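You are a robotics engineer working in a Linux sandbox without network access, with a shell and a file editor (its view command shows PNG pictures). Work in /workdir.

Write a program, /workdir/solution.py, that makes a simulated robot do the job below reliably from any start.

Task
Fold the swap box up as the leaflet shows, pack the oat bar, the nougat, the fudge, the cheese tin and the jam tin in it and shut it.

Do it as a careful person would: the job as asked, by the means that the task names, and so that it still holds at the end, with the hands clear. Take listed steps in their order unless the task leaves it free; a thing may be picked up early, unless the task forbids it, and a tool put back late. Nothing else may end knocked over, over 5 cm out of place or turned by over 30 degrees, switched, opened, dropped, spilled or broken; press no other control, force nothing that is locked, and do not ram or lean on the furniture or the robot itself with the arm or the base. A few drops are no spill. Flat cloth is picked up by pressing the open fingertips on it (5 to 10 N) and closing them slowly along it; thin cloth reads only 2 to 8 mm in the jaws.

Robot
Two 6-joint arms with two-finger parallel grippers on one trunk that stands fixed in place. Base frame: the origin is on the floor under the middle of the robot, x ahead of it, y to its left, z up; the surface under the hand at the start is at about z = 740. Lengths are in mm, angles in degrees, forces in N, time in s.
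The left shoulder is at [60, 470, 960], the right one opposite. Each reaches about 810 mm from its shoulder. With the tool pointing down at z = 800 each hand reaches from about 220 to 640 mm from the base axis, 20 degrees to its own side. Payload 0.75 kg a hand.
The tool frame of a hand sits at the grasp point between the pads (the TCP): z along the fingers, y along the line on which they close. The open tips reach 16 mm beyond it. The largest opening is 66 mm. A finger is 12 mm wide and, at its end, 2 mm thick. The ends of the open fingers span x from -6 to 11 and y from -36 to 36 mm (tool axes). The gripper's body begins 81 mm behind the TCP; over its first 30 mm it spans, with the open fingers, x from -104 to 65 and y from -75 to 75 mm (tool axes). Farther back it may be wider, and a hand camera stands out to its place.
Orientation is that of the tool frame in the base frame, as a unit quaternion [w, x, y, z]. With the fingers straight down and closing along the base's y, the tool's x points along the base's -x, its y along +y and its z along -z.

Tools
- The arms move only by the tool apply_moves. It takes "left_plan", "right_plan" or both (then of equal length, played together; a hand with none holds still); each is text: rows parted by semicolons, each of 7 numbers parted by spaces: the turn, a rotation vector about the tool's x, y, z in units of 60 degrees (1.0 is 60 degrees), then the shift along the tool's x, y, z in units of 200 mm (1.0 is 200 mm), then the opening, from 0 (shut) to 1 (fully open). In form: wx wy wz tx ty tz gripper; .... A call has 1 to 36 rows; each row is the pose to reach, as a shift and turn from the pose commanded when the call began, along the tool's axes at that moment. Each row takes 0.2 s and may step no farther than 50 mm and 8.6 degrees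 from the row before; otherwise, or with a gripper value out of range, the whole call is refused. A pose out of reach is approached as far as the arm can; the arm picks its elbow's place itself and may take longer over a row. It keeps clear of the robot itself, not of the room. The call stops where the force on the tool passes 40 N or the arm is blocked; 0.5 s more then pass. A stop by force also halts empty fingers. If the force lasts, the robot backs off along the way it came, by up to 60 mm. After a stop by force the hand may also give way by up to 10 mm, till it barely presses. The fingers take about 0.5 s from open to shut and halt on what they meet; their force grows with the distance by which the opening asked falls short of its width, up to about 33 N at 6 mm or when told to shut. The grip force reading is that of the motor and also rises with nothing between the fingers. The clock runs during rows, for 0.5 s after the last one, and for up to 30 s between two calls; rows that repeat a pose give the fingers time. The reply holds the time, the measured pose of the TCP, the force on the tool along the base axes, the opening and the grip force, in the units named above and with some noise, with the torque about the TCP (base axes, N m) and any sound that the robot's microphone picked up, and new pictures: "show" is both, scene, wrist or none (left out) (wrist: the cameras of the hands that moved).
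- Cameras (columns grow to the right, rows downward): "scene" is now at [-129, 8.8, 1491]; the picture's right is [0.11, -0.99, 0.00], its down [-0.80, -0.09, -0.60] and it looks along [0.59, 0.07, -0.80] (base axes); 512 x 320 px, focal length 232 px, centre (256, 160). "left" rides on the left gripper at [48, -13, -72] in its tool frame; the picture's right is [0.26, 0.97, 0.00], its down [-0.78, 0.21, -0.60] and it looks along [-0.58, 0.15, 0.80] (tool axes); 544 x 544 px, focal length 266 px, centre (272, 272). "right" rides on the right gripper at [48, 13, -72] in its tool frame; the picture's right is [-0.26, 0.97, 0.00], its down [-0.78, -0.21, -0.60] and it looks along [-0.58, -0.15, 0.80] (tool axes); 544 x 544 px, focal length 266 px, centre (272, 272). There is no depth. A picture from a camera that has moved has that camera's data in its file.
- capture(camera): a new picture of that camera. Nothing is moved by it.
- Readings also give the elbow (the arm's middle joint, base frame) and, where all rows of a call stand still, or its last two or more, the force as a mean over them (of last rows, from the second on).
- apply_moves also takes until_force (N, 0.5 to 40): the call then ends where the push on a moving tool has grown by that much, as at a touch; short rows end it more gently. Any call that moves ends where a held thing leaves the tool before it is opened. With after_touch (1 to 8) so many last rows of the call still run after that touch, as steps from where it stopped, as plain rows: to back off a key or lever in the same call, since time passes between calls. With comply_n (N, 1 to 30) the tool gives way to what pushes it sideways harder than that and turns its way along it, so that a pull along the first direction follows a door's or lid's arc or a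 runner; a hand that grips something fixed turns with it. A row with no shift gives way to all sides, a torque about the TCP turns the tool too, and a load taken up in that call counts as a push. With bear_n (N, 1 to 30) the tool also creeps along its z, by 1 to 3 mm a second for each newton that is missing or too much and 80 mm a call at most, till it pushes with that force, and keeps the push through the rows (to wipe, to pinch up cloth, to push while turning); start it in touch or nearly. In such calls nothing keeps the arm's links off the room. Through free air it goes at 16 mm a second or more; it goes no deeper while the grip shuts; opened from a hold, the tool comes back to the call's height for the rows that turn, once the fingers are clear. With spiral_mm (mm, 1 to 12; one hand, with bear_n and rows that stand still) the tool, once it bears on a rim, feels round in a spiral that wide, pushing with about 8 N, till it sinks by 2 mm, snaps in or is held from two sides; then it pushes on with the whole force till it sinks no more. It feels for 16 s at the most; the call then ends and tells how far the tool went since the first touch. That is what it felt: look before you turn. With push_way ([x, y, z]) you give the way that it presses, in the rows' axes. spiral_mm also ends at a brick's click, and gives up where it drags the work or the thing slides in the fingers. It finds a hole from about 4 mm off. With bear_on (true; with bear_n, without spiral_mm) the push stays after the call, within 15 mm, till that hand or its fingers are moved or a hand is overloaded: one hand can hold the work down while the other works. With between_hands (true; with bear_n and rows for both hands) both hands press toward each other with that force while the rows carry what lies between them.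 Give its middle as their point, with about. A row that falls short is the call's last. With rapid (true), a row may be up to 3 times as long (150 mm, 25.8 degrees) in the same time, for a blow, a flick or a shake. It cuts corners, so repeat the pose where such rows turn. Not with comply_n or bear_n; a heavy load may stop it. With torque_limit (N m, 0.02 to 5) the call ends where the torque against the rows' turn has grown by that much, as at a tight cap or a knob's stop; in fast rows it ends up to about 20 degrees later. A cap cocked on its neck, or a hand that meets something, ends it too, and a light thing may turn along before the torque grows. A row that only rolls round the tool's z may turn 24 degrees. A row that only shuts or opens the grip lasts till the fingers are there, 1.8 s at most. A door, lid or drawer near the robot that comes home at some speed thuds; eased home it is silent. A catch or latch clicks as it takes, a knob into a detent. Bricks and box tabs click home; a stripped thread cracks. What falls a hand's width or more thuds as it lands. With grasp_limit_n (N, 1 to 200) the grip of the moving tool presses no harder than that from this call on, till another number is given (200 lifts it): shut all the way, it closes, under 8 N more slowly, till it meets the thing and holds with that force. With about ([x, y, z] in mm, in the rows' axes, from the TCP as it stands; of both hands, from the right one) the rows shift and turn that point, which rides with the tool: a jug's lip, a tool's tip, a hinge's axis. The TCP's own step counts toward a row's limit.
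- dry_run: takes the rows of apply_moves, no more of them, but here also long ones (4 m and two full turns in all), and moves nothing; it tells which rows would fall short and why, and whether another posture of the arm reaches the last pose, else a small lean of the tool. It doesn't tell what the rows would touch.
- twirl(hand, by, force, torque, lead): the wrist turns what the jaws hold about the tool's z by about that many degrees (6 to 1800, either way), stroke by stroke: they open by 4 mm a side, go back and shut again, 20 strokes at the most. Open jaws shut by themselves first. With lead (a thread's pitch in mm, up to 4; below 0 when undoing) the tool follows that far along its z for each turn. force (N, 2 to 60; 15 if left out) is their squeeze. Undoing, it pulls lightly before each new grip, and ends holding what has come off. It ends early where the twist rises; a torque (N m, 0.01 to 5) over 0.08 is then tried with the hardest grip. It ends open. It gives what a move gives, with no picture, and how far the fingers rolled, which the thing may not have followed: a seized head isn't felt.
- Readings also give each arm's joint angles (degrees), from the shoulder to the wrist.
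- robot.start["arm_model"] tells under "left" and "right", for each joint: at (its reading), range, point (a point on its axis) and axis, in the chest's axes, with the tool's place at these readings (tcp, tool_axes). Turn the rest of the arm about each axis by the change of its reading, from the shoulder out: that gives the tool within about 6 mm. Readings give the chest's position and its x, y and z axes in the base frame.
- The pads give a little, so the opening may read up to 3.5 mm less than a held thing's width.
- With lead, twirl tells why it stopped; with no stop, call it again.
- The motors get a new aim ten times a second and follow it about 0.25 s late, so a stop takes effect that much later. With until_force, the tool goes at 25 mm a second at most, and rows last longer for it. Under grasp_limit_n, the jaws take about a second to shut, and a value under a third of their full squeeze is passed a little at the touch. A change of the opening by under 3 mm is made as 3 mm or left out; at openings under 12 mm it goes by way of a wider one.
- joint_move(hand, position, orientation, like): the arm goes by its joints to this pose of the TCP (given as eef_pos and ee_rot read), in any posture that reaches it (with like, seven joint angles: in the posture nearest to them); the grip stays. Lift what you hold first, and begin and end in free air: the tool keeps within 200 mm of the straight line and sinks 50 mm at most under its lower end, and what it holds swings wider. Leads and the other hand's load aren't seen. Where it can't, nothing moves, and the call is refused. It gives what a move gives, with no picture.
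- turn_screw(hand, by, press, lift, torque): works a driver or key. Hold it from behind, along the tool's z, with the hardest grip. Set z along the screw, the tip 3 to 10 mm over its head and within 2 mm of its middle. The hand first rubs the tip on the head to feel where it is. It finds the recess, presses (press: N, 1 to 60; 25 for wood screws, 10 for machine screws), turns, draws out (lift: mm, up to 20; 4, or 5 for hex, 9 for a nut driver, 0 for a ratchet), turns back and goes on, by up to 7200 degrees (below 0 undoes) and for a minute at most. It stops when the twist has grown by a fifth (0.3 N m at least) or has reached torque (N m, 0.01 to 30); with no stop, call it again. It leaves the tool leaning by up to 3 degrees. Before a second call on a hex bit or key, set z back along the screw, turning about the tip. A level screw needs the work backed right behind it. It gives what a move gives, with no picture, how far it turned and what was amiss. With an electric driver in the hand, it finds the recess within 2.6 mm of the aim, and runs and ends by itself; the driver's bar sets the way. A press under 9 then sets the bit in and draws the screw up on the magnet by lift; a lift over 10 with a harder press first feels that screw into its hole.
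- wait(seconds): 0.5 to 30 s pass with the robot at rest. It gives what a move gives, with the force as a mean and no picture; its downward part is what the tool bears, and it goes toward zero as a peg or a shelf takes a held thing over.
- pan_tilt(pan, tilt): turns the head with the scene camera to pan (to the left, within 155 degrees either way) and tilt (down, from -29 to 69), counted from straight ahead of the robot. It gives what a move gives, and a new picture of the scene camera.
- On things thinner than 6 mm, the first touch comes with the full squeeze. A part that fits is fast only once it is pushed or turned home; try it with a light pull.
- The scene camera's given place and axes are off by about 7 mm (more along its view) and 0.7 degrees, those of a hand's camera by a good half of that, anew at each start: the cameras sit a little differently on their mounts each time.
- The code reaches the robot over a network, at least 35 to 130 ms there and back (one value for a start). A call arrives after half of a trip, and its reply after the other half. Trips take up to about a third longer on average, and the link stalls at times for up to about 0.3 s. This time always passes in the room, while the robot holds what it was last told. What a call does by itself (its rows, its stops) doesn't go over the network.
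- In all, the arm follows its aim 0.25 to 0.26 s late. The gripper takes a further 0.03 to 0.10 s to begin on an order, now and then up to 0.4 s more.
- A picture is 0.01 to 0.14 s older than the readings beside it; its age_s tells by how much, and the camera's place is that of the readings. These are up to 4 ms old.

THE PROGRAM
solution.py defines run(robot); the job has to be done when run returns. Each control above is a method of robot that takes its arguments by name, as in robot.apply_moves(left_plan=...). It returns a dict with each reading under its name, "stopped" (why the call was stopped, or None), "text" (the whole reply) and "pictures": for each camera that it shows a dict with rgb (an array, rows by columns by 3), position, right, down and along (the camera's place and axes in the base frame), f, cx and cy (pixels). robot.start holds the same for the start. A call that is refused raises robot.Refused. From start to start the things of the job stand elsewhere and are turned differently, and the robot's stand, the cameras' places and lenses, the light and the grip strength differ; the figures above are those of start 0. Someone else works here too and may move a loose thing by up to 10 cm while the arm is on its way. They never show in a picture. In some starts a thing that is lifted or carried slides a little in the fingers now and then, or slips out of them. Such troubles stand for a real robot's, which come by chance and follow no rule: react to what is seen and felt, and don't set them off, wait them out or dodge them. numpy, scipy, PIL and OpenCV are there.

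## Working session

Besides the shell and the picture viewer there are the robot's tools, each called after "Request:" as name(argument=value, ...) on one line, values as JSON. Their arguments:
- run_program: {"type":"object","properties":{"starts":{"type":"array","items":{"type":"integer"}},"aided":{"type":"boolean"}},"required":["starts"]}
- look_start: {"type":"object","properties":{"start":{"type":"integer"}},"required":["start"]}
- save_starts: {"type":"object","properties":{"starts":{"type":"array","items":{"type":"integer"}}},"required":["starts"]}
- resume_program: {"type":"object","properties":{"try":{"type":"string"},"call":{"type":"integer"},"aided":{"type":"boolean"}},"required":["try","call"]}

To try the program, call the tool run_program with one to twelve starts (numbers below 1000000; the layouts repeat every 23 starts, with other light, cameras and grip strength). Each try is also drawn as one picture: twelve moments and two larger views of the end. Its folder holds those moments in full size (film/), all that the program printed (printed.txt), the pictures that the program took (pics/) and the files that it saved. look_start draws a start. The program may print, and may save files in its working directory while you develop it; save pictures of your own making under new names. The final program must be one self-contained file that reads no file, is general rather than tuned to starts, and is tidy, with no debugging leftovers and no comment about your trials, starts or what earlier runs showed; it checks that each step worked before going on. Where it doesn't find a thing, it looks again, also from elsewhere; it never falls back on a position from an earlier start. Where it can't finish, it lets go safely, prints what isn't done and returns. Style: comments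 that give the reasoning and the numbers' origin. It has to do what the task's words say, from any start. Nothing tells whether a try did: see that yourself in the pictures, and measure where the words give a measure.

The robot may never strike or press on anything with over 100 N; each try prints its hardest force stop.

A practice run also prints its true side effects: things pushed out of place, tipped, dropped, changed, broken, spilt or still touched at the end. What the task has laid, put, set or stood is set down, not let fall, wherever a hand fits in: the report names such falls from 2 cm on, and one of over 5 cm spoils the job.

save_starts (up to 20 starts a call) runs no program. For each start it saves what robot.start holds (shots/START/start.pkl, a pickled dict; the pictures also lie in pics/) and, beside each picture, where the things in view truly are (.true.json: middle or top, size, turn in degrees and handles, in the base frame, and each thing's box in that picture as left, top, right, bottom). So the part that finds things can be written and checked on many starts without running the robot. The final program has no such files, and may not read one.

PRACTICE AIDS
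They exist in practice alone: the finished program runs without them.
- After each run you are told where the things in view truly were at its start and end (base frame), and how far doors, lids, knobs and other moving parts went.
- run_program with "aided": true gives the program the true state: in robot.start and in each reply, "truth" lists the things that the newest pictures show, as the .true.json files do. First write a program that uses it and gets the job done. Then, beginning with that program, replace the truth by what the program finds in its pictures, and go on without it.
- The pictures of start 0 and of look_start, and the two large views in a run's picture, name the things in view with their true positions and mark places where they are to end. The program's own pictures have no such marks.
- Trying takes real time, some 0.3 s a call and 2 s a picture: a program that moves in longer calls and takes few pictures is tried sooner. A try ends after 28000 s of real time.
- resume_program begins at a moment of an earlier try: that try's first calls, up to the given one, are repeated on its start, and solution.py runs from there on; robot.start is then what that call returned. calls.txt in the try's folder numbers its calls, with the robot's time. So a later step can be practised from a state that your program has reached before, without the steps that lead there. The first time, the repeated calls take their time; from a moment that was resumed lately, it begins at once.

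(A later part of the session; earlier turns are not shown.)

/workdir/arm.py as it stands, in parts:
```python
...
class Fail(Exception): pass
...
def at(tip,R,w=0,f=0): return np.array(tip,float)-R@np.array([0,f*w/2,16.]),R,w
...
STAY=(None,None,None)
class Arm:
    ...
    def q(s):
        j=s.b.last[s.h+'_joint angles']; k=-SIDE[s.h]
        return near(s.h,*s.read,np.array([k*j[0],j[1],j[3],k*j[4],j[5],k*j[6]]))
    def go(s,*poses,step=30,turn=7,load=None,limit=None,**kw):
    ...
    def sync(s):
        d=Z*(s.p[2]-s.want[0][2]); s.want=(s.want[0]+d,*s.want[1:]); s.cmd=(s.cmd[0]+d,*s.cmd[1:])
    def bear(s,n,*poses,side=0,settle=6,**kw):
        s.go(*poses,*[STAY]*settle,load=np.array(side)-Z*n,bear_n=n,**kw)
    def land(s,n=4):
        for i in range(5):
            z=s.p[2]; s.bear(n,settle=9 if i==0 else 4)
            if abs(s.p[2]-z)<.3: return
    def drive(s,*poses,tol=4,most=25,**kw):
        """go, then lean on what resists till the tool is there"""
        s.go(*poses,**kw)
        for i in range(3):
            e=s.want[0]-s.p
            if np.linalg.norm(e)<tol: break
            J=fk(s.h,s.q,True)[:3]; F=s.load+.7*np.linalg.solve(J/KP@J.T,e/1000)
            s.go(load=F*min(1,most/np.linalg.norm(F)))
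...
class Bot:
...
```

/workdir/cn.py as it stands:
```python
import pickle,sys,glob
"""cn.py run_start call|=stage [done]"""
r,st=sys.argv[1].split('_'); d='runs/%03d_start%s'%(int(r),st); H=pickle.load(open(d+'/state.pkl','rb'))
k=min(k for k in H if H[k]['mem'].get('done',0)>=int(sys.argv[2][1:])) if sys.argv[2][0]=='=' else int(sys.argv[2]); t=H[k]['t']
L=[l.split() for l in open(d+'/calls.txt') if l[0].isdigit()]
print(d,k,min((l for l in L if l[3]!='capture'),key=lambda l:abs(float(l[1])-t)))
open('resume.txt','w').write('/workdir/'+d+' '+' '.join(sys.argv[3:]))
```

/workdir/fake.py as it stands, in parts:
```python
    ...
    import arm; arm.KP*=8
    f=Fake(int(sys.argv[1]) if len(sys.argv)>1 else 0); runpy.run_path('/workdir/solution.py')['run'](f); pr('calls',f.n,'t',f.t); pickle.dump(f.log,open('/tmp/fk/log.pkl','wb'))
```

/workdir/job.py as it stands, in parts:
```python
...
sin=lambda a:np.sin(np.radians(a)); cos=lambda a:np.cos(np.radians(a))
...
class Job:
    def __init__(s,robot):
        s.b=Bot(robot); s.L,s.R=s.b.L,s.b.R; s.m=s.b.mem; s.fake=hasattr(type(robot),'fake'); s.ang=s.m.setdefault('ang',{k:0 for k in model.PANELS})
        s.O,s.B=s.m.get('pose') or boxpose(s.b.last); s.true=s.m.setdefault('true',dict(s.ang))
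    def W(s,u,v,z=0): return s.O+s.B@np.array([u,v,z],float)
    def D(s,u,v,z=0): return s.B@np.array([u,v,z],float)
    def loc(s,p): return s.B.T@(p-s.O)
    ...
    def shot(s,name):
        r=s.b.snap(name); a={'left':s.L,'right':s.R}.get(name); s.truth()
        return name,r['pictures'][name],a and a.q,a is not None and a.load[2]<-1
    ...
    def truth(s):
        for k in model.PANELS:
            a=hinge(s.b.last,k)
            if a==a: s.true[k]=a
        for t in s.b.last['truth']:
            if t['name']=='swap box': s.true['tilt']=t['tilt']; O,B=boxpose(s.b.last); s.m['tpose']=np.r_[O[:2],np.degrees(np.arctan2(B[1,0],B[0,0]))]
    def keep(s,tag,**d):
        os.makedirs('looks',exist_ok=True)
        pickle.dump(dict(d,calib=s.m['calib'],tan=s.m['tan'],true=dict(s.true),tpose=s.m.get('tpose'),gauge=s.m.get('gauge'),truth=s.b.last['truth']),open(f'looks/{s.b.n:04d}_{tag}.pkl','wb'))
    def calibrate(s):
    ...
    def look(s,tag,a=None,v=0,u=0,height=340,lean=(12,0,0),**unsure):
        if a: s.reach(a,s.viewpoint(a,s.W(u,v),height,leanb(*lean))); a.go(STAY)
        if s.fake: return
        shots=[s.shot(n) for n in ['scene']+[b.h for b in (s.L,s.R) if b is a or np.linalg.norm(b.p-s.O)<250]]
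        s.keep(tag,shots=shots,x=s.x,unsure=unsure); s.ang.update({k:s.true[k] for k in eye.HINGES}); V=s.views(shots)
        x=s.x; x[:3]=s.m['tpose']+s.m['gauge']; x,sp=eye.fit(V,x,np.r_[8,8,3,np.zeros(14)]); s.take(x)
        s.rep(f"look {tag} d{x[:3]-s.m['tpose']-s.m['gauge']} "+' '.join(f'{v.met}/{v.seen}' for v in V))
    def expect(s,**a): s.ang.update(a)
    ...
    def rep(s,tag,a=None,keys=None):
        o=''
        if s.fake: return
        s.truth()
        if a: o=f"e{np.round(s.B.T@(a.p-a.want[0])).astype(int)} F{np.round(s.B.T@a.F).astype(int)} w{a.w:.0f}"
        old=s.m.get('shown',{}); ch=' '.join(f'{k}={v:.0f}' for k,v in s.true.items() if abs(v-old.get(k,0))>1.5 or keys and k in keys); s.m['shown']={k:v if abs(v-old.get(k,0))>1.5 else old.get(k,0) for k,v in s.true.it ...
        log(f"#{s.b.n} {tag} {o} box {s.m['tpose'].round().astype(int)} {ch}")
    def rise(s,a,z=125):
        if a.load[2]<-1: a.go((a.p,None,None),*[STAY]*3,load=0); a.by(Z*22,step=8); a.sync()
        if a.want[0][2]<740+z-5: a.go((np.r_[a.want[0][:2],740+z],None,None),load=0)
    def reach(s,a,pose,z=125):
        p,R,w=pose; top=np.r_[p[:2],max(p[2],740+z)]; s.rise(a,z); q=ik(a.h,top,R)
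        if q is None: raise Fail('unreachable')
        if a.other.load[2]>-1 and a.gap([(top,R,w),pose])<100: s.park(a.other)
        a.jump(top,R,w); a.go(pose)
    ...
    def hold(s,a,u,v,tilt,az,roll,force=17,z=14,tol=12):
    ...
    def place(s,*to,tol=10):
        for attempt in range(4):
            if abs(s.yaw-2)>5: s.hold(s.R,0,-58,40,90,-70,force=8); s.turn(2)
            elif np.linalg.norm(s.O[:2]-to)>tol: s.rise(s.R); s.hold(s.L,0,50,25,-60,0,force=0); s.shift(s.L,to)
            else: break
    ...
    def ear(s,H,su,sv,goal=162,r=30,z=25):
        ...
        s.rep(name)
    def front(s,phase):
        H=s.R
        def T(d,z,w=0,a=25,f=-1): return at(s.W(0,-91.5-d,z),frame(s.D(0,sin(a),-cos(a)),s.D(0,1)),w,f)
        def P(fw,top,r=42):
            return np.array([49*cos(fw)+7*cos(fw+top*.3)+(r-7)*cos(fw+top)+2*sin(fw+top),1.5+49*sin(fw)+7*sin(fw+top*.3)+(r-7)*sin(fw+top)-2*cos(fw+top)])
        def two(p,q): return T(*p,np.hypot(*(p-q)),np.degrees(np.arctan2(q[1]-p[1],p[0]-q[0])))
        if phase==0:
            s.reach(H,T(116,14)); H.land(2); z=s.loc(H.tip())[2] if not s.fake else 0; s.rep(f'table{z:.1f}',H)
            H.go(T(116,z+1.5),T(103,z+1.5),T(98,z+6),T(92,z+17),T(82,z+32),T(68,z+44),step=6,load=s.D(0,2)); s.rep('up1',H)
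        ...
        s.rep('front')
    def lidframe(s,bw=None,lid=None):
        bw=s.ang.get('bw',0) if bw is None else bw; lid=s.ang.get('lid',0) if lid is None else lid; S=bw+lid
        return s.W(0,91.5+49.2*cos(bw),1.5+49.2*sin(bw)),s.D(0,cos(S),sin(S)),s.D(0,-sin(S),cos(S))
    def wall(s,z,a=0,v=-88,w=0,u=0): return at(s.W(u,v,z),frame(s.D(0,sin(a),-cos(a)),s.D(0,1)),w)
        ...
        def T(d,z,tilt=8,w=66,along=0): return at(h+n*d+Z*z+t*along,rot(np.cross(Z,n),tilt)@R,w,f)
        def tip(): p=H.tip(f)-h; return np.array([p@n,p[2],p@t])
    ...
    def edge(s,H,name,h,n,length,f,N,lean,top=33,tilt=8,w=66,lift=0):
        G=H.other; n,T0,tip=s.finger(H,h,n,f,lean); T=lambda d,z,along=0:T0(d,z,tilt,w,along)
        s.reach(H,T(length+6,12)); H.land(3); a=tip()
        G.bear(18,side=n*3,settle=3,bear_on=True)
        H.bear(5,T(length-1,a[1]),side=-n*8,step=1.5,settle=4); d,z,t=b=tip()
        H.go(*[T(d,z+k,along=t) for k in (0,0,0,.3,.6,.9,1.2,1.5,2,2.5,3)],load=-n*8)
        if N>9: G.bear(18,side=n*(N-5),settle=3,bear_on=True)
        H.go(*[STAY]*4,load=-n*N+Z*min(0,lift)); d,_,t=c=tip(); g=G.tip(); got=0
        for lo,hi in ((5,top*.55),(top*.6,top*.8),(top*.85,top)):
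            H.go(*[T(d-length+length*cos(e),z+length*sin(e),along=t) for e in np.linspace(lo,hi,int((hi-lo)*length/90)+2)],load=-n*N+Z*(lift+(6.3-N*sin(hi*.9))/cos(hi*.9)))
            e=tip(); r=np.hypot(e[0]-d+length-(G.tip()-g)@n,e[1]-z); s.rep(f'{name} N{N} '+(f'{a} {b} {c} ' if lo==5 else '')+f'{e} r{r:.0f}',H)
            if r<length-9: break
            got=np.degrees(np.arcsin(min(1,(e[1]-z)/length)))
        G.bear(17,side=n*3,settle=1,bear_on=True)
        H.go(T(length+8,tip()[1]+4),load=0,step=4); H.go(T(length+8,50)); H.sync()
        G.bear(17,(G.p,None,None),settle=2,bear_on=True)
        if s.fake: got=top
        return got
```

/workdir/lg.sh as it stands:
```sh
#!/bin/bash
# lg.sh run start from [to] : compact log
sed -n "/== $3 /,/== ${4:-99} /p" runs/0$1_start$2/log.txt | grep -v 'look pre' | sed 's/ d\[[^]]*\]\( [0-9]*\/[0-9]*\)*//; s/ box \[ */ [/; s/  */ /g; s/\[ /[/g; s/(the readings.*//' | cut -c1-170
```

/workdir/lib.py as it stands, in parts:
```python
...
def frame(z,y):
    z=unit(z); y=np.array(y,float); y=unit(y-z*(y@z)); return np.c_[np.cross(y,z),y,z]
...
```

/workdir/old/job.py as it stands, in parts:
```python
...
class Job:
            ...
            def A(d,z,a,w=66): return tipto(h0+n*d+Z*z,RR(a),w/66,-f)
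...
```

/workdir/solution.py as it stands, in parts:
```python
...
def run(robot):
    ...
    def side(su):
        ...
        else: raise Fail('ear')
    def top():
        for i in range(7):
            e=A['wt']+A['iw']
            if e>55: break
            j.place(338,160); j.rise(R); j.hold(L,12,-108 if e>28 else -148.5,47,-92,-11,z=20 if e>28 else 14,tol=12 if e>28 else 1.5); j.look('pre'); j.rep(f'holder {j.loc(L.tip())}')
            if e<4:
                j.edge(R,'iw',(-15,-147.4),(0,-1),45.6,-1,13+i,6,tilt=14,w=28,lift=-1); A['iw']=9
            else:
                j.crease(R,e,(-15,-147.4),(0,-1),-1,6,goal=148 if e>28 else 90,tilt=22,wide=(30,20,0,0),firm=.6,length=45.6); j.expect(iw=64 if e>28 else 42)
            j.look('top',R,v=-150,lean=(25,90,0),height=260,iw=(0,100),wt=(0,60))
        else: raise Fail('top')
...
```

```bash
cd /workdir; for s in 2 3 11; do echo "-- $s"; ./lg.sh 74 $s 1 7 | grep -E 'dragged|swung|turned| N1|!|==' | cut -c1-130| head -32; done
```

```text
-- 2
== 1 @ 36
#41 dragged [-5.7 1.8 0. ] e[6 -3 0] F[6 -5 5] w0 [370 128 -2] 
#43 dragged [-1.8 -0.1 -0.1] e[7 -2 0] F[7 -4 1] w0 [360 138 -2] 
#58 swung e[1 0 0] F[8 -1 3] w0 [360 139 -2] 
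#58 look turned [360 139 -2] 
#59 swung e[-1 0 0] F[8 -2 3] w0 [359 140 0] 
#59 look turned [359 140 0] 
#60 swung e[0 0 0] F[8 -1 2] w0 [358 140 0] 
#60 look turned [358 140 0] 
#85 Rs N13 [49.9 0.3 -0. ] [48.4 0.7 0.2] [47.9 0.7 1.1] [46.7 12.7 0.9] r49 e[1 0 -4] F[21 -2 -7] w66 [360 144 0] Rs=14
#86 Rs N13 [43.8 21.3 1.1] r49 e[0 0 -2] F[21 -3 -5] w66 [360 144 1] Rs=24
#87 Rs N13 [0.7 23.3 38.5] r23 e[-39 -34 -4] F[6 -5 -2] w66 [362 143 1] Rs=8
== 2 @ 114
#123 dragged [3.4 0.1 0.2] e[-3 -1 0] F[-9 4 13] w0 [402 137 2] Rbe=-39
#146 Ls N13 [55.7 0. -0.7] [49.1 -0.1 -0.9] [46.6 0.8 -6.7] [42.8 11.9 -11.3] r47 e[1 5 -3] F[-12 -2 -10] w66 [411 142 0] Ls=14
#147 Ls N13 [40.7 18.1 -11.6] r48 e[1 5 -4] F[-13 2 -8] w66 [411 142 -1] Ls=22
#148 Ls N13 [38.3 22.9 -11.9] r48 e[0 5 -4] F[-13 0 -6] w66 [411 142 -1] Ls=28
== 3 @ 175
#184 dragged [-1. 2.9 -0.1] e[-1 -5 0] F[5 2 7] w0 [410 135 -2] Lbe=-40
 ! 210 stopped in row 8 (left hand): the held thing left the tool; the commanded pose is now the measured one
== 4 @ 218
== 5 @ 248
#262 swung e[2 -1 0] F[10 0 4] w0 [407 129 -2] 
#262 look turned [407 129 -2] 
#263 swung e[4 -1 0] F[10 2 5] w0 [405 130 -1] 
#263 look turned [405 130 -1] 
#264 swung e[2 -3 0] F[9 0 3] w0 [403 130 0] 
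#264 look turned [403 130 0] 
#277 dragged [-5.3 0. 0.2] e[4 -1 0] F[6 -3 4] w0 [342 149 -1] 
#279 dragged [0.5 2. -0.2] e[3 -3 0] F[4 -6 4] w0 [332 163 -1] 
== 6 @ 310
== 7 @ 340
-- 3
== 1 @ 36
#41 dragged [-4. 2.3 -0.2] e[4 -5 0] F[1 -6 6] w0 [371 122 4] 
#43 dragged [-1.2 -0.2 0.2] e[5 -4 0] F[4 -4 4] w0 [365 128 4] 
#66 Rs N13 [52.5 -1. -1.2] [48.6 -0.8 3.8] [48. -0.3 10. ] [46.8 10.2 12.1] r49 e[1 -2 -5] F[21 -3 -9] w66 [369 129 4] Rs=13
#67 Rs N13 [44.7 18. 12. ] r49 e[2 -2 -4] F[20 -4 -7] w66 [369 129 4] Rs=22
#68 Rs N13 [10.5 22.5 38.2] r26 e[-29 -26 -4] F[6 -5 -3] w66 [369 129 4] Rs=8
== 2 @ 95
#104 dragged [2.9 1.2 0.3] e[-2 -4 0] F[-9 4 13] w0 [413 123 6] 
#127 Ls N13 [54.6 -1.2 0.7] [48.2 -1.3 0.2] [46.4 0.9 -0.1] [43.2 13.4 -0.5] r49 e[1 1 -1] F[-14 -1 -9] w66 [420 124 6] Ls=17
#128 Ls N13 [40. 21.9 -0.6] r49 e[1 1 1] F[-14 0 -6] w66 [420 124 6] Ls=28
#129 Ls N13 [35.1 28.9 -0.6] r49 e[3 1 4] F[-14 3 -2] w66 [420 124 6] Ls=38
== 3 @ 156
#165 dragged [-3. 0.5 -0.2] e[3 -1 0] F[6 0 5] w0 [419 123 5] Lbe=-36
== 4 @ 197
== 5 @ 228
#236 dragged [-3.3 1.6 -0.7] e[3 -3 1] F[6 -2 5] w0 [349 150 2] 
#238 dragged [-2.1 0.5 0.1] e[5 -3 1] F[4 -4 4] w0 [342 155 2] 
== 6 @ 270
#296 dragged [-0.7 1.6 -0.4] e[3 -4 0] F[4 3 7] w0 [343 157 -1] 
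== 7 @ 316
-- 11
== 1 @ 36
#46 swung e[1 8 0] F[-6 7 9] w0 [394 103 26] 
#46 look turned [394 103 26] 
#47 swung e[2 9 -2] F[-6 7 3] w0 [404 105 20] 
#47 look turned [404 105 20] 
#48 swung e[-3 6 -4] F[-9 10 4] w0 [404 105 20] 
#48 look turned [404 105 20] 
#49 swung e[-3 3 -2] F[-15 17 4] w0 [404 105 20] 
#49 look turned [404 105 20] 
#59 swung e[-5 4 0] F[-10 5 10] w0 [426 108 9] 
#59 look turned [426 108 9] 
#60 swung e[-5 4 0] F[-11 6 11] w0 [435 108 4] 
#60 look turned [435 108 4] 
#61 swung e[-4 3 0] F[-12 5 11] w0 [440 107 2] 
#61 look turned [440 107 2] 
#74 dragged [-4.6 1.9 -0.6] e[5 -3 1] F[7 -2 3] w0 [372 126 0] 
#76 dragged [-1.5 0.2 0.3] e[6 -2 1] F[7 -2 3] w0 [365 129 -1] 
#99 Rs N13 [55.3 -0.1 1.1] [51.5 -0.2 2.8] [48.5 0.2 12.4] [48. 9.4 15.5] r49 e[1 -3 -6] F[23 -4 -7] w66 [367 130 -1] Rs=11
#100 Rs N13 [46.3 16.5 15.6] r50 e[2 -3 -6] F[23 -5 -7] w66 [367 130 -1] Rs=19
#101 Rs N13 [43.4 23.1 15.2] r50 e[2 -3 -4] F[22 -4 -5] w66 [367 130 -1] Rs=28
== 2 @ 128
#137 dragged [5.5 1.1 0.4] e[-4 -4 0] F[-11 4 15] w0 [410 123 0] 
#160 Ls N13 [54.9 -0.4 1.7] [47.9 -0.7 -0.4] [46.8 0.5 -1.5] [44.3 11.5 -4. ] r49 e[0 3 -3] F[-13 0 -10] w66 [416 125 0] Ls=14
#161 Ls N13 [41.7 18.6 -4.3] r49 e[0 3 -2] F[-15 2 -8] w66 [416 125 0] Ls=23
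#162 Ls N13 [38.7 24.9 -4.2] r49 e[0 3 -1] F[-16 2 -4] w66 [416 125 0] Ls=31
== 3 @ 190
#199 dragged [0.3 2.7 -0.2] e[1 -5 0] F[2 1 7] w0 [415 121 -2] Lbe=-41
== 4 @ 231
== 5 @ 261
#269 dragged [-4.2 4. -0.7] e[5 -4 1] F[7 -3 4] w0 [347 151 -4] fw=0
#271 dragged [-1.7 0.9 0.2] e[6 -5 1] F[6 -4 4] w0 [341 156 -4] 
#286 swung e[4 -1 1] F[9 1 2] w0 [338 158 -1] 
```

```bash
cd /workdir; ./lg.sh 74 11 7 | tail -28; ls runs/074_start11/film | tail -3
```

```text
#640 dragged [-1.3 4.7 0.2] e[3 -7 0] F[-1 -6 6] w0 [343 146 4] 
#641 look shifted [343 147 4] 
#642 dragged [-0.4 1.5 0.2] e[3 -8 0] F[2 -7 6] w0 [340 157 4] 
#643 look shifted [339 159 4] 
#651 holder [12.7 -110.2 8.4] [342 156 4] 
#657 met [24.8 17. -4.4] e[-5 9 1] F[-1 0 -6] w30 [342 156 4] iw=36
#658 up [10.7 29.4 -3.4] e[-4 5 0] F[-7 -12 3] w31 [342 156 4] wt=9 iw=58
#659 upright [-9.3 32.4 -1.1] e[-1 0 -1] F[-9 -17 4] w2 [350 175 1] Lbe=92 Lfe=91
 ! 660 stopped in row 4 (right hand): the force on the tool passed its limit at 40 N 
FAIL 8 stopped
#670 look recovered [354 176 2] fw=9 wt=3 iw=36
#675 dragged [-0. 1.8 -0.1] e[3 -3 0] F[4 0 0] w0 [339 155 1] fw=11
#676 look shifted [338 155 1] 
#684 holder [14.3 -110.5 8.2] [340 154 1] 
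#690 met [23. 22. -5.3] e[-6 7 2] F[-1 -1 -6] w30 [340 154 1] iw=40
#691 up [10.6 30.7 -4.3] e[-5 6 2] F[-5 -11 3] w31 [340 154 1] wt=9 iw=60
#692 upright [-8.5 32.7 -1.5] e[-2 -1 -1] F[-8 -16 6] w2 [345 173 0] 
 ! 694 stopped in row 2 (right hand): the force on the tool passed its limit at 40 N 
FAIL 8 stopped
#704 look recovered [351 175 1] fw=8 wt=3 iw=41
#709 dragged [-0.9 -0.4 -0.2] e[4 0 0] F[3 5 10] w0 [341 157 0] fw=11
#710 look shifted [340 157 0] 
#718 holder [15.2 -111.6 8.6] [341 157 0] 
#724 met [21.3 26.1 -3.6] e[-4 7 3] F[1 0 -6] w31 [341 157 0] iw=45
#725 up [10.3 32.6 -3. ] e[-3 6 3] F[-4 -9 0] w31 [341 157 0] wt=8 iw=62
#726 upright [-7.2 36.4 -1.9] e[-2 -2 3] F[-11 -22 12] w2 [344 173 -1] Rbe=92 wt=6 iw=66
 ! 728 stopped in row 2 (right hand): the force on the tool passed its limit at 40 N 
FAIL 8 stopped
09_1232s.png
10_1276s.png
11_1315s.png
```

```bash
cd /workdir
python3 - <<'E'
s=open('job.py').read()
a=s.index("    def front(s,phase):"); b=s.index("    def lidframe(")
s=s[:a]+'''    def T(s,d,z,w=0,a=25,f=-1,u=0): return at(s.W(u,-91.5-d,z),frame(s.D(0,sin(a),-cos(a)),s.D(0,1)),w,f)
    def P(s,fw,S,r,off=2.5,wt=None):
        wt=(S-fw)*.12 if wt is None else wt
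        return np.array([49*cos(fw)+7*cos(fw+wt)+r*cos(S)+off*sin(S),1.5+49*sin(fw)+7*sin(fw+wt)+r*sin(S)-off*cos(S)])
    def raise_front(s):
        H=s.R; T=s.T; e0=s.ang['fw']
        s.reach(H,T(112,14,50,42)); H.land(3); z=s.loc(H.tip(-1))[2] if not s.fake else 0; s.rep(f'table{z:.1f}',H)
        H.go(T(112,z+1,50,42),T(96,z+1,50,42),T(90,z+6,50,42),load=s.D(0,2),step=5); s.rep('under',H)
        H.go(*[T(r*cos(e),r*sin(e),50,a) for e,r,a in ((15,86,42),(30,78,42),(45,62,42),(60,46,42),(72,42,42),(82,42,42))],step=8); s.rep('raised',H)
        H.go(T(35,30,50,42),T(95,30,50,42),T(130,60,50,42),load=0,step=15); H.sync()
    def twist_front(s,goal=125,low=10):
        H=s.R; f0=s.ang['fw']; S0=f0+s.ang['wt']+s.ang['iw']
        def G(fw,S,w=0,r=17): return s.T(*s.P(fw,S,r,0),w,90-max(S,42),0)
        s.reach(H,G(f0,S0,60,75)); H.go(G(f0,S0,60),G(f0,S0),STAY,STAY,step=15,limit=200); s.rep('pinched',H)
        path=[G(f0+(low-f0)*min(1,k*1.5),S0+(goal-S0)*k) for k in np.linspace(0,1,15)]
        H.go(*path[1:8],turn=8.2); s.rep('half',H); H.go(*path[8:],turn=8.2); s.rep('twisted',H)
        H.go(G(22,100),G(32,82),G(32,82,50),STAY,G(32,82,50,80),turn=8.2)
    def lock(s):
        H=s.R; T,P=s.T,s.P; f0=s.ang['fw']; S0=f0+s.ang['wt']+s.ang['iw']
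        def two(p,q): return T(*p,np.hypot(*(p-q)),np.degrees(np.arctan2(q[1]-p[1],p[0]-q[0])))
        B=lambda fw,S,w=50,off=2.5:T(*P(fw,S,33,off),w,42,1)
        s.reach(H,B(f0,S0,off=25)); H.go(B(f0,S0),B(max(f0,60),max(S0,120)),B(76,max(S0,150)),step=8,load=s.D(0,2)); s.rep('up',H)
        H.drive(two(np.array([6,36]),P(84,180,33)),step=6,load=-Z*3,most=12); s.rep('level',H)
        H.drive(two(np.array([5,33]),P(86,210,33)),step=6,load=-Z*7,most=16); s.rep('down1',H)
        H.drive(two(np.array([5,24]),P(87,240,36)),step=5,most=16); s.rep('down2',H)
        H.go(s.wall(14,0,-82,26),s.wall(5,0,-82,26),step=6,load=0); H.land(); H.bear(3); z=s.loc(H.tip())[2]+1
        H.go(s.wall(z,-6,-84),STAY,STAY,STAY,load=0,limit=200); s.rep('squeezed',H); clicks=s.b.last['text'].count('click')
        for a in (6,-10,6,-10,10,-12,0):
            if clicks>=2: H.go(s.wall(z,0,-87)); break
            H.go(s.wall(z,a,-87),turn=4); clicks+=s.b.last['text'].count('click'); s.rep(f'rock{a} {clicks}',H)
        H.go((None,None,30),STAY,STAY,s.wall(75,0,-87,30)); s.m['clicks']=clicks
'''+s[b:]
s=s.replace("(lift+(6.3-N*sin(hi*.9))/cos(hi*.9))","(lift+(310/length-N*sin(hi*.9))/cos(hi*.9))")
open('job.py','w').write(s)
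s=open('solution.py').read()
a=s.index("    def top():"); b=s.index("    try:\n      for k")
s=s[:a]+'''    def lookf(): j.look('front',R,v=-130,lean=(25,90,0),height=260,fw=(0,95),iw=(0,100),wt=(0,100))
    def front():
        for i in range(7):
            if A['fw']>28: break
            j.place(338,155,tol=18); j.rise(R); j.hold(*H2); j.look('pre')
            if A['fw']<3: j.edge(R,'fw',(0,-91.5),(0,-1),101.5,-1,8+i,0,top=34); A['fw']=6
            else: j.raise_front(); A['fw']=38
            lookf()
        else: raise Fail('front')
    def top():
        for i in range(4):
            if A['iw']>35: break
            j.place(338,65); j.hold(*H2); j.look('pre'); j.twist_front(); j.expect(fw=35,iw=45); lookf()
        else: raise Fail('top')
    def lock():
        j.place(338,65); j.hold(*H2); j.look('pre'); j.lock(); j.expect(fw=90,wt=90,iw=90); lookf()
    steps=[j.calibrate,lambda:side(1),lambda:side(-1),lambda:ear(-1,1),lambda:ear(-1,-1),lambda:ear(1,1),lambda:ear(1,-1),front,top,lock]
'''+s[b:]
s=s.replace("k==9 or","k>=9 or")
open('solution.py','w').write(s)
E
python3 fake.py 3; python3 cn.py 74_3 =7
```

```text
  WARN call 120 edge hands [13. 21. 19.]
calls 369 t 661.800000000009
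runs/074_start3 316 ['404', '612.7', 's', 'apply_moves']
```

Request:
resume_program(try="074_start3", call=404, aided=true)

```text
start 3: the program ran to its end; ended at 749 s after 98 calls; force stops 1, the hardest at 40 N; side effects: swap box is still touched; swap box roll is still touched; swap box inner is still touched; picture: runs/075_start3/film.png
truly, at the start (base frame, mm): swap box middle [367.0, 98.0, 741.0], turned 4.0 degrees; oat bar middle [361.0, -179.0, 749.0], turned -107.0 degrees; swap box inside top [367.0, 100.0, 743.0], turned 4.0 degrees; nougat middle [462.0, -176.0, 749.0], turned -98.0 degrees; fudge middle [536.0, -118.0, 748.0], turned -63.0 degrees; cheese tin middle [328.0, -335.0, 749.0], turned -85.0 degrees; jam tin middle [451.0, -337.0, 749.0], turned -95.0 degrees; swap box front wall middle [375.0, -18.0, 741.0], turned to -0.0 degrees (shut 90.0, open 0.0); swap box wall top middle [377.0, -46.0, 741.0], turned to -0.0 degrees (shut 90.0, open 0.0); swap box left side middle [241.0, 89.0, 741.0], turned to 0.0 degrees (shut 90.0, open 0.0); swap box inner wall middle [379.0, -73.0, 741.0], turned to 0.0 degrees (shut 90.0, open 0.0); swap box left front ear middle [250.0, -28.0, 741.0], turned to -0.0 degrees (shut 90.0, open 0.0); swap box right side middle [493.0, 107.0, 741.0], turned to 0.0 degrees (shut 90.0, open 0.0); swap box right front ear middle [501.0, -10.0, 741.0], turned to -0.0 degrees (shut 90.0, open 0.0); swap box back wall middle [359.0, 214.0, 741.0], turned to -0.0 degrees (shut 90.0, open 0.0); swap box left back ear middle [233.0, 205.0, 741.0], turned to 0.0 degrees (shut 90.0, open 0.0)
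truly, at the end (base frame, mm): swap box middle [345.0, 64.0, 741.0], turned 1.0 degrees; oat bar middle [361.0, -179.0, 749.0], turned -107.0 degrees; swap box inside top [345.0, 66.0, 743.0], turned 1.0 degrees; nougat middle [462.0, -176.0, 749.0], turned -98.0 degrees; fudge middle [536.0, -118.0, 748.0], turned -63.0 degrees; cheese tin middle [328.0, -335.0, 749.0], turned -85.0 degrees; jam tin middle [451.0, -337.0, 749.0], turned -95.0 degrees; swap box inner wall middle [346.0, -6.0, 810.0], turned to 54.3 degrees (shut 90.0, open 0.0); swap box wall top middle [346.0, -26.0, 794.0], turned to 2.7 degrees (shut 90.0, open 0.0); swap box front wall middle [346.0, -27.0, 766.0], turned to 90.7 degrees (shut 90.0, open 0.0); swap box left front ear middle [271.0, -23.0, 769.0], turned to 92.4 degrees (shut 90.0, open 0.0); swap box right back ear middle [420.0, 152.0, 768.0], turned to 93.2 degrees (shut 90.0, open 0.0); swap box back wall middle [344.0, 181.0, 741.0], turned to 0.0 degrees (shut 90.0, open 0.0); swap box right side middle [448.0, 66.0, 766.0], turned to 86.3 degrees (shut 90.0, open 0.0); swap box left back ear middle [267.0, 151.0, 769.0], turned to 92.5 degrees (shut 90.0, open 0.0); swap box left side middle [241.0, 63.0, 766.0], turned to 83.7 degrees (shut 90.0, open 0.0)
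truly, parts that move: swap box front wall turns from 90 (shut) to 0 (open) degrees: -0 at the start, -1.4 to 91.5 on the way, 90.7 at the end; swap box wall top turns from 90 (shut) to 0 (open) degrees: -0 at the start, -0.8 to 14.5 on the way, 2.7 at the end; swap box left side turns from 90 (shut) to 0 (open) degrees: 0 at the start, 0 to 159.8 on the way, 83.7 at the end; swap box inner wall turns from 90 (shut) to 0 (open) degrees: 0 at the start, 0 to 100.5 on the way, 54.3 at the end; swap box left front ear turns from 90 (shut) to 0 (open) degrees: -0 at the start, -74.5 to 172 on the way, 92.4 at the end; swap box right side turns from 90 (shut) to 0 (open) degrees: 0 at the start, 0 to 161.4 on the way, 86.3 at the end; swap box right front ear turns from 90 (shut) to 0 (open) degrees: -0 at the start, -78.9 to 172 on the way, 95.1 at the end; swap box back wall turns from 90 (shut) to 0 (open) degrees: -0 at the start, -1.8 to 0.2 on the way, 0 at the end
FAIL 10 stopped @ 394
{'Rs': 86, 'Ls': 84, 'Rbe': 93, 'Lbe': 92, 'Rfe': 108, 'Lfe': 98, 'fw': 91, 'wt': 3, 'iw': 51}
```

```bash
cd /workdir; sed -i 's|sed -n "/== $3 /,/== ${4:-99} /p"|sed -n "$([ $3 = 0 ] \&\& echo 1 \|\| echo "/== $3 /"),/== ${4:-99} /p"|' lg.sh; ./lg.sh 75 3 0
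```

```text
#333 fw N8 [110.3 0.6 1.3] [102. 0.4 -4.3] [101.8 6.2 -4.4] [94.5 37. -4.7] r101 e[-1 2 4] F[2 -4 -6] w66 [341 161 0] fw=13 wt=10 iw=8
#334 fw N8 [87.1 51.4 -5. ] r101 e[-2 3 5] F[3 -3 -5] w66 [341 161 0] fw=21
#335 fw N8 [78.5 63.7 -9.2] r101 e[-6 6 7] F[-2 -9 0] w66 [341 161 0] fw=30
#343 look front [341 161 0] fw=9 wt=-0
#348 table2.2 e[0 0 0] F[-2 -4 7] w50 [341 161 0] iw=0
#349 under e[-2 1 1] F[-2 -3 -2] w50 [341 161 0] fw=11
#350 raised e[3 -5 -1] F[-5 -11 4] w50 [342 161 0] fw=75
#355 look front [342 161 0] fw=34
== 8 @ 355
#363 dragged [1.2 -2.3 0. ] e[0 0 0] F[-3 8 10] w0 [341 65 0] fw=31
#364 look shifted [341 64 0] 
#375 pinched e[1 0 0] F[-6 -5 6] w2 [342 62 0] fw=28 wt=6 iw=7
#376 half e[2 0 4] F[-6 -8 6] w2 [342 62 0] fw=19 wt=14 iw=43
#377 twisted e[1 0 3] F[-7 -14 5] w2 [342 62 0] fw=13 wt=11 iw=100
#381 look front [342 62 0] fw=31 wt=1
== 9 @ 381
#385 up e[4 2 12] F[-8 -15 19] w49 [345 64 1] fw=67 wt=-1 iw=50
#389 level e[4 10 23] F[-6 -10 32] w44 [345 64 1] Rfe=116 Lfe=103 fw=92 iw=36
#393 down1 e[4 13 27] F[-5 -5 36] w44 [345 64 1] Rfe=108 Lfe=98 wt=3 iw=51
 ! 394 stopped in row 3 (right hand): the force on the tool passed its limit at 40 N 
FAIL 10 stopped
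```

```bash
cd /workdir; python3 - <<'E'
s=open('job.py').read()
s=s.replace("            if a==a: s.true[k]=a\n","            if a==a: s.true[k]=a; s.fresh.add(k)\n")
s=s.replace("        shots=[s.shot(n) for n in ['scene']+","        s.fresh=set(); shots=[s.shot(n) for n in ['scene']+")
s=s.replace("s.ang.update({k:s.true[k] for k in eye.HINGES}); V=","s.ang.update({k:s.true[k] for k in eye.HINGES if k in s.fresh}); V=")
s=s.replace("true=dict(s.true),","true=dict(s.true),fresh=set(s.fresh),").replace("s.b=Bot(robot);","s.fresh=set(); s.b=Bot(robot);")
open('job.py','w').write(s)
E
python3 cn.py 75_3 =8
```

```text
runs/075_start3 355 ['451', '684.5', 's', 'apply_moves']
```

Request:
resume_program(try="075_start3", call=451, aided=true)

```text
start 3: the program ran to its end; ended at 776 s after 63 calls; force stops 0; side effects: swap box is still touched; picture: runs/076_start3/film.png
truly, at the start (base frame, mm): swap box middle [367.0, 98.0, 741.0], turned 4.0 degrees; oat bar middle [361.0, -179.0, 749.0], turned -107.0 degrees; swap box inside top [367.0, 100.0, 743.0], turned 4.0 degrees; nougat middle [462.0, -176.0, 749.0], turned -98.0 degrees; fudge middle [536.0, -118.0, 748.0], turned -63.0 degrees; cheese tin middle [328.0, -335.0, 749.0], turned -85.0 degrees; jam tin middle [451.0, -337.0, 749.0], turned -95.0 degrees; swap box front wall middle [375.0, -18.0, 741.0], turned to -0.0 degrees (shut 90.0, open 0.0); swap box wall top middle [377.0, -46.0, 741.0], turned to -0.0 degrees (shut 90.0, open 0.0); swap box left side middle [241.0, 89.0, 741.0], turned to 0.0 degrees (shut 90.0, open 0.0); swap box inner wall middle [379.0, -73.0, 741.0], turned to 0.0 degrees (shut 90.0, open 0.0); swap box left front ear middle [250.0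, -28.0, 741.0], turned to -0.0 degrees (shut 90.0, open 0.0); swap box right side middle [493.0, 107.0, 741.0], turned to 0.0 degrees (shut 90.0, open 0.0); swap box right front ear middle [501.0, -10.0, 741.0], turned to -0.0 degrees (shut 90.0, open 0.0); swap box back wall middle [359.0, 214.0, 741.0], turned to -0.0 degrees (shut 90.0, open 0.0); swap box left back ear middle [233.0, 205.0, 741.0], turned to 0.0 degrees (shut 90.0, open 0.0)
truly, at the end (base frame, mm): swap box middle [342.0, 61.0, 741.0], turned 0.0 degrees; oat bar middle [361.0, -179.0, 749.0], turned -107.0 degrees; swap box inside top [342.0, 63.0, 743.0], turned 0.0 degrees; nougat middle [462.0, -176.0, 749.0], turned -98.0 degrees; fudge middle [536.0, -118.0, 748.0], turned -63.0 degrees; cheese tin middle [328.0, -335.0, 749.0], turned -85.0 degrees; jam tin middle [451.0, -337.0, 749.0], turned -95.0 degrees; swap box right back ear middle [417.0, 148.0, 767.0], turned to 93.2 degrees (shut 90.0, open 0.0); swap box back wall middle [342.0, 177.0, 741.0], turned to 0.1 degrees (shut 90.0, open 0.0); swap box right side middle [444.0, 61.0, 766.0], turned to 88.3 degrees (shut 90.0, open 0.0); swap box left back ear middle [267.0, 148.0, 767.0], turned to 92.4 degrees (shut 90.0, open 0.0); swap box left side middle [240.0, 61.0, 766.0], turned to 88.1 degrees (shut 90.0, open 0.0); swap box inner wall middle [342.0, -38.0, 795.0], turned to 76.4 degrees (shut 90.0, open 0.0); swap box front wall middle [342.0, -46.0, 761.0], turned to 52.2 degrees (shut 90.0, open 0.0); swap box left front ear middle [269.0, -28.0, 767.0], turned to 89.1 degrees (shut 90.0, open 0.0); swap box wall top middle [342.0, -61.0, 784.0], turned to 33.3 degrees (shut 90.0, open 0.0)
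truly, parts that move: swap box front wall turns from 90 (shut) to 0 (open) degrees: -0 at the start, -0.2 to 90.6 on the way, 52.2 at the end; swap box wall top turns from 90 (shut) to 0 (open) degrees: -0 at the start, -0.2 to 59.9 on the way, 33.3 at the end; swap box left side turns from 90 (shut) to 0 (open) degrees: 0 at the start, 0 to 88.1 on the way, 88.1 at the end; swap box inner wall turns from 90 (shut) to 0 (open) degrees: 0 at the start, 0 to 130 on the way, 76.4 at the end; swap box left front ear turns from 90 (shut) to 0 (open) degrees: -0 at the start, -0 to 91.7 on the way, 89.1 at the end; swap box right side turns from 90 (shut) to 0 (open) degrees: 0 at the start, 0 to 88.3 on the way, 88.3 at the end; swap box right front ear turns from 90 (shut) to 0 (open) degrees: -0 at the start, -0 to 93.9 on the way, 89.2 at the end; swap box back wall turns from 90 (shut) to 0 (open) degrees: -0 at the start, -0.1 to 0.7 on the way, 0.1 at the end
{'Rs': 88, 'Ls': 88, 'Rbe': 93, 'Lbe': 92, 'Rfe': 89, 'Lfe': 89, 'fw': 52, 'wt': 33, 'iw': 76}
```

```bash
cd /workdir; ./lg.sh 76 3 0
```

```text
#363 dragged [2.4 -2.6 0. ] e[0 0 0] F[-3 9 13] w0 [340 64 0] fw=31
#364 look shifted [340 63 0] 
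#375 pinched e[2 1 0] F[-4 -4 6] w2 [341 62 0] fw=28 wt=6 iw=7
#376 half e[2 1 5] F[-5 -7 7] w2 [341 61 0] fw=20 wt=14 iw=42
#377 twisted e[2 0 4] F[-7 -15 6] w2 [341 61 0] fw=14 wt=11 iw=99
#381 look front [341 61 0] fw=31 wt=1 iw=50
== 9 @ 381
#385 up e[0 1 1] F[-5 -7 4] w50 [341 61 0] fw=72 wt=5 iw=74
#386 level e[1 -2 -1] F[-6 -9 7] w42 [341 61 0] fw=80 wt=8 iw=92
#387 down1 e[1 0 -2] F[0 1 6] w35 [341 61 0] Rfe=92 Lfe=89 fw=86 wt=10 iw=113
#389 down2 e[-1 3 -1] F[-1 -2 7] w25 [341 61 0] Rfe=90 fw=90 wt=16 iw=130
#394 squeezed e[4 -4 -2] F[-8 -16 3] w13 [341 61 0] wt=48 iw=126
#395 rock6 0 e[5 -2 -1] F[9 11 -6] w9 [341 61 0] wt=58 iw=122
#396 rock-10 0 e[6 -3 -2] F[-9 -19 3] w10 [342 62 0] wt=59 iw=120
#397 rock6 0 e[6 -2 -1] F[11 14 -7] w9 [342 62 0] 
#398 rock-10 0 e[6 -3 -2] F[-9 -20 4] w11 [342 62 0] Rs=88
#399 rock10 0 e[5 -1 -1] F[10 15 -6] w11 [342 61 0] wt=58
#400 rock-12 0 e[7 -4 -1] F[-7 -17 4] w12 [343 61 0] wt=60
#401 rock0 0 e[8 -2 -2] F[11 13 -7] w8 [343 62 0] 
#406 look front [342 61 0] Ls=88 fw=52 wt=33 iw=76
== 10 @ 406
```

```bash
cd /workdir; for r in 049 050 051; do echo "-- $r"; cut -c1-170 runs/${r}_start0/printed.txt | tail -22; done; grep -n "front(2)\|wall(" runs/051_start0/solution.py | head
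```

```text
-- 049
#285 land [ -0.5 -90.7  53.2] e[-1 -4  0] F[-2 -1  7] w20 box 361,76,-2 fw=90 wt=70 iw=108
#286 8 [ -0.5 -90.7  53.3] e[-1 -4  0] F[-6 -9 10] w20 box 361,76,-2 fw=90 wt=70 iw=108
#287 14 [ -0.5 -90.6  53.1] e[-1 -4  0] F[-2 -2 18] w20 box 361,76,-2 fw=90 wt=70 iw=108
#288 20 [ -0.4 -90.6  53.1] e[ 0 -4  0] F[ -7 -11  20] w20 box 361,76,-2 fw=90 wt=70 iw=108
#289 26 [ -0.3 -89.8  52.8] e[ 0 -3  0] F[-1  0 28] w20 box 361,76,-2 fw=90 wt=69 iw=109
#292 up e[-1 -3  0] F[ 0  2 -5] w20 box 361,76,-2 fw=90 wt=70 iw=108
-- 050
[[ 0.  1. -0.]
 [ 1. -0. -0.]
 [-0.  0. -1.]] [-56.   50.   67.1  -0.   62.9  35.8]
-- 051
low [  1.4 -79.3   9.8] 25.2 [88.8, 97.5, 61.3] [-5. -8.  6.] [360.8  75.6 740. ]
sq [  1.9 -81.   11.1] 22.3 [88.9, 87.6, 75.4] [ -8. -14.   2.] [360.8  75.6 740. ]
6 [  1.3 -86.1  11.9] 10.1 [89.8, 69.6, 108.9] [ 5.  9. -3.] [360.8  75.6 740. ]
  ! 280 heard: click, click
-10 [  2.4 -87.8  11.6] 10.1 [90.5, 82.6, 98.0] [-11. -22.   4.] [361.6  76.4 740. ]
6 [  1.5 -86.8  10.4] 9.4 [89.5, 82.5, 98.0] [ 7. 11. -4.] [361.6  76.4 740. ]
-10 [  2.6 -88.1  10.2] 10.1 [90.5, 85.5, 95.1] [-12. -22.   3.] [362.8  77.2 740. ]
10 [  0.7 -85.8   9.8] 11.9 [89.3, 84.6, 94.6] [11. 17. -6.] [362.8  76.8 740. ]
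-12 [  2.5 -88.4  11.2] 11.2 [90.6, 88.0, 92.6] [-12. -23.   3.] [363.4  76.6 740. ]
0 [  1.8 -87.5   9.3] 8.3 [89.5, 88.2, 92.4] [ 8. 13. -6.] [363.6  77.4 740. ]
open [  4.8 -82.7  11.1] 30.2 [89.4, 88.1, 91.0] [ -6. -11.   2.] [363.6  77.4 740. ]
up [  3.5 -84.9  72.7] 30.2 [89.4, 88.1, 91.0] [ 1.  2. -5.] [363.6  77.4 740. ]
```

```bash
cd /workdir; python3 - <<'E'
s=open('job.py').read()
a=s.index("        B=lambda fw,S,w=50"); b=s.index("        H.go(s.wall(14,0,-82,26)")
s=s[:a]+'''        B=lambda fw,S,r=33,off=2.5:T(*P(fw,S,r,off),50,42,1)
        s.reach(H,B(f0,S0,off=25)); H.go(B(f0,S0),B(max(f0,58),max(S0,120),29),B(72,max(S0,150),25),step=8,load=s.D(0,2)); s.rep('up',H)
        for zA,fw,wt,S,r in ((40,82,10,180,23),(38,87,28,205,30),(34,89,50,230,37),(24,90,68,250,42)):
            H.drive(two(np.array([6,zA]),P(fw,S,r,wt=wt)),step=4,load=s.D(0,sin(S)*-7,cos(S)*7)*[-1,-1,1]*[1,1,1] if 0 else s.D(0,sin(S),cos(S))*6,most=16); s.rep(f'roll{S}',H)
'''+s[b:]
s=s.replace("s.D(0,sin(S)*-7,cos(S)*7)*[-1,-1,1]*[1,1,1] if 0 else ","")
open('job.py','w').write(s)
E
python3 fake.py 3; python3 cn.py 76_3 =9
```

```text
  WARN call 120 edge hands [13. 21. 19.]
  WARN call 353 drive hands [14. 11. 16.]
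calls 371 t 664.6000000000095
runs/076_start3 381 ['481', '731.0', 's', 'apply_moves']
```

Request:
resume_program(try="076_start3", call=481, aided=true)

```text
start 3: the program ran to its end; ended at 795 s after 47 calls; force stops 0; side effects: swap box is still touched; picture: runs/077_start3/film.png
truly, at the start (base frame, mm): swap box middle [367.0, 98.0, 741.0], turned 4.0 degrees; oat bar middle [361.0, -179.0, 749.0], turned -107.0 degrees; swap box inside top [367.0, 100.0, 743.0], turned 4.0 degrees; nougat middle [462.0, -176.0, 749.0], turned -98.0 degrees; fudge middle [536.0, -118.0, 748.0], turned -63.0 degrees; cheese tin middle [328.0, -335.0, 749.0], turned -85.0 degrees; jam tin middle [451.0, -337.0, 749.0], turned -95.0 degrees; swap box front wall middle [375.0, -18.0, 741.0], turned to -0.0 degrees (shut 90.0, open 0.0); swap box wall top middle [377.0, -46.0, 741.0], turned to -0.0 degrees (shut 90.0, open 0.0); swap box left side middle [241.0, 89.0, 741.0], turned to 0.0 degrees (shut 90.0, open 0.0); swap box inner wall middle [379.0, -73.0, 741.0], turned to 0.0 degrees (shut 90.0, open 0.0); swap box left front ear middle [250.0, -28.0, 741.0], turned to -0.0 degrees (shut 90.0, open 0.0); swap box right side middle [493.0, 107.0, 741.0], turned to 0.0 degrees (shut 90.0, open 0.0); swap box right front ear middle [501.0, -10.0, 741.0], turned to -0.0 degrees (shut 90.0, open 0.0); swap box back wall middle [359.0, 214.0, 741.0], turned to -0.0 degrees (shut 90.0, open 0.0); swap box left back ear middle [233.0, 205.0, 741.0], turned to 0.0 degrees (shut 90.0, open 0.0)
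truly, at the end (base frame, mm): swap box middle [337.0, 70.0, 741.0], turned 0.0 degrees; oat bar middle [361.0, -179.0, 749.0], turned -107.0 degrees; swap box inside top [337.0, 72.0, 743.0], turned 0.0 degrees; nougat middle [462.0, -176.0, 749.0], turned -98.0 degrees; fudge middle [536.0, -118.0, 748.0], turned -63.0 degrees; cheese tin middle [328.0, -335.0, 749.0], turned -85.0 degrees; jam tin middle [451.0, -337.0, 749.0], turned -95.0 degrees; swap box right back ear middle [410.0, 157.0, 766.0], turned to 93.2 degrees (shut 90.0, open 0.0); swap box back wall middle [336.0, 186.0, 741.0], turned to 0.1 degrees (shut 90.0, open 0.0); swap box right side middle [438.0, 70.0, 766.0], turned to 90.8 degrees (shut 90.0, open 0.0); swap box left back ear middle [263.0, 157.0, 766.0], turned to 92.4 degrees (shut 90.0, open 0.0); swap box left side middle [235.0, 70.0, 766.0], turned to 90.3 degrees (shut 90.0, open 0.0); swap box inner wall middle [337.0, -31.0, 796.0], turned to 81.2 degrees (shut 90.0, open 0.0); swap box front wall middle [337.0, -37.0, 761.0], turned to 52.3 degrees (shut 90.0, open 0.0); swap box left front ear middle [265.0, -19.0, 766.0], turned to 89.1 degrees (shut 90.0, open 0.0); swap box wall top middle [337.0, -52.0, 784.0], turned to 23.1 degrees (shut 90.0, open 0.0)
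truly, parts that move: swap box front wall turns from 90 (shut) to 0 (open) degrees: -0 at the start, -0 to 90.8 on the way, 52.3 at the end; swap box wall top turns from 90 (shut) to 0 (open) degrees: -0 at the start, -0 to 50.4 on the way, 23.1 at the end; swap box left side turns from 90 (shut) to 0 (open) degrees: 0 at the start, 0 to 90.3 on the way, 90.3 at the end; swap box inner wall turns from 90 (shut) to 0 (open) degrees: 0 at the start, 0 to 135.7 on the way, 81.2 at the end; swap box left front ear turns from 90 (shut) to 0 (open) degrees: -0 at the start, -0 to 92.4 on the way, 89.1 at the end; swap box right side turns from 90 (shut) to 0 (open) degrees: 0 at the start, 0 to 90.8 on the way, 90.8 at the end; swap box right front ear turns from 90 (shut) to 0 (open) degrees: -0 at the start, -0 to 93.8 on the way, 89.2 at the end; swap box back wall turns from 90 (shut) to 0 (open) degrees: -0 at the start, -0 to 0.7 on the way, 0.1 at the end
{'Rs': 91, 'Ls': 90, 'Rbe': 93, 'Lbe': 92, 'Rfe': 89, 'Lfe': 89, 'fw': 52, 'wt': 23, 'iw': 81}
```

```bash
cd /workdir; ./lg.sh 77 3 0
```

```text
#385 up e[0 1 1] F[-3 -7 5] w50 [341 61 0] fw=71 wt=5 iw=73
 ! 386 stopped in row 6 (right hand): the held thing left the tool; the commanded pose is now the measured one
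#388 roll180 e[0 -3 -3] F[-4 -5 1] w29 [340 64 0] fw=76 wt=8 iw=99
#392 roll205 e[4 -1 1] F[1 0 6] w36 [340 64 0] Lfe=91 fw=85 iw=107
#396 roll230 e[4 -1 0] F[0 -3 5] w36 [340 64 0] Rfe=90 fw=89 iw=131
 ! 398 stopped in row 3 (right hand): the held thing left the tool; the commanded pose is now the measured one
#401 roll250 e[3 -1 2] F[8 18 6] w30 [340 64 0] Rs=89 wt=24 iw=133
 ! 403 stopped in row 8 (right hand): the held thing left the tool; the commanded pose is now the measured one
#411 squeezed e[0 7 0] F[-7 -11 2] w24 [338 67 0] wt=18 iw=136
#412 rock6 0 e[-1 10 -2] F[9 20 -11] w23 [337 67 0] wt=23
#413 rock-10 0 e[-1 8 1] F[-10 -15 3] w22 [337 68 0] wt=26 iw=134
#414 rock6 0 e[-2 9 -2] F[10 19 -10] w19 [336 67 0] wt=28
#415 rock-10 0 e[-2 8 1] F[-8 -15 2] w21 [336 68 0] 
#416 rock10 0 e[-2 9 -1] F[10 19 -9] w18 [336 68 0] Rs=90 wt=30
#417 rock-12 0 e[0 8 1] F[-10 -17 4] w20 [337 69 0] wt=34 iw=132
#418 rock0 0 e[0 6 0] F[6 12 -5] w11 [337 70 0] wt=50 iw=126
#423 look front [337 70 0] Ls=90 Lfe=89 fw=52 wt=23 iw=81
== 10 @ 423
```

```bash
cd /workdir
python3 - <<'E'
s=open('job.py').read()
a=s.index("        B=lambda fw,S,r=33"); b=s.index("        H.go(s.wall(14,0,-82,26)")
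s=s[:a]+'''        wt0=s.ang['wt']
        B=lambda fw,wt,S,a=35,off=2.5:T(*P(fw,S,32,off,wt),40,a,1)
        s.reach(H,T(*P(f0,S0,32,10,wt0)+[35,0],40,35,1)); H.go(B(f0,wt0,S0),B(max(f0,55),max(wt0,8),max(S0,71)),B(75,max(wt0,8),max(S0,91)),B(90,max(wt0,14),max(S0,116)),step=8,load=s.D(0,3)); s.rep('up',H)
        for dA,zA,wt,S,r in ((14,44,45,148,32),(7,36,75,179,32),(5,26,97,215,33),(5,18,97,245,36)):
            H.drive(two(np.array([dA,zA]),P(90,S,r,wt=wt)),step=5,load=s.D(0,sin(S),cos(S))*6,most=14); s.rep(f'roll{S}',H)
'''+s[b:]
s=s.replace("H.go(s.wall(14,0,-82,26),s.wall(5,0,-82,26),step=6,load=0)","H.go(s.wall(12,0,-81,29),s.wall(5,0,-81,29),step=6,load=0)")
open('job.py','w').write(s)
E
sed -i 's/front,top,lock\]/front,lock]/' solution.py; python3 fake.py 3; python3 cn.py 75_3 =8
```

```text
  WARN call 120 edge hands [13. 21. 19.]
calls 371 t 653.800000000007
runs/075_start3 355 ['451', '684.5', 's', 'apply_moves']
```

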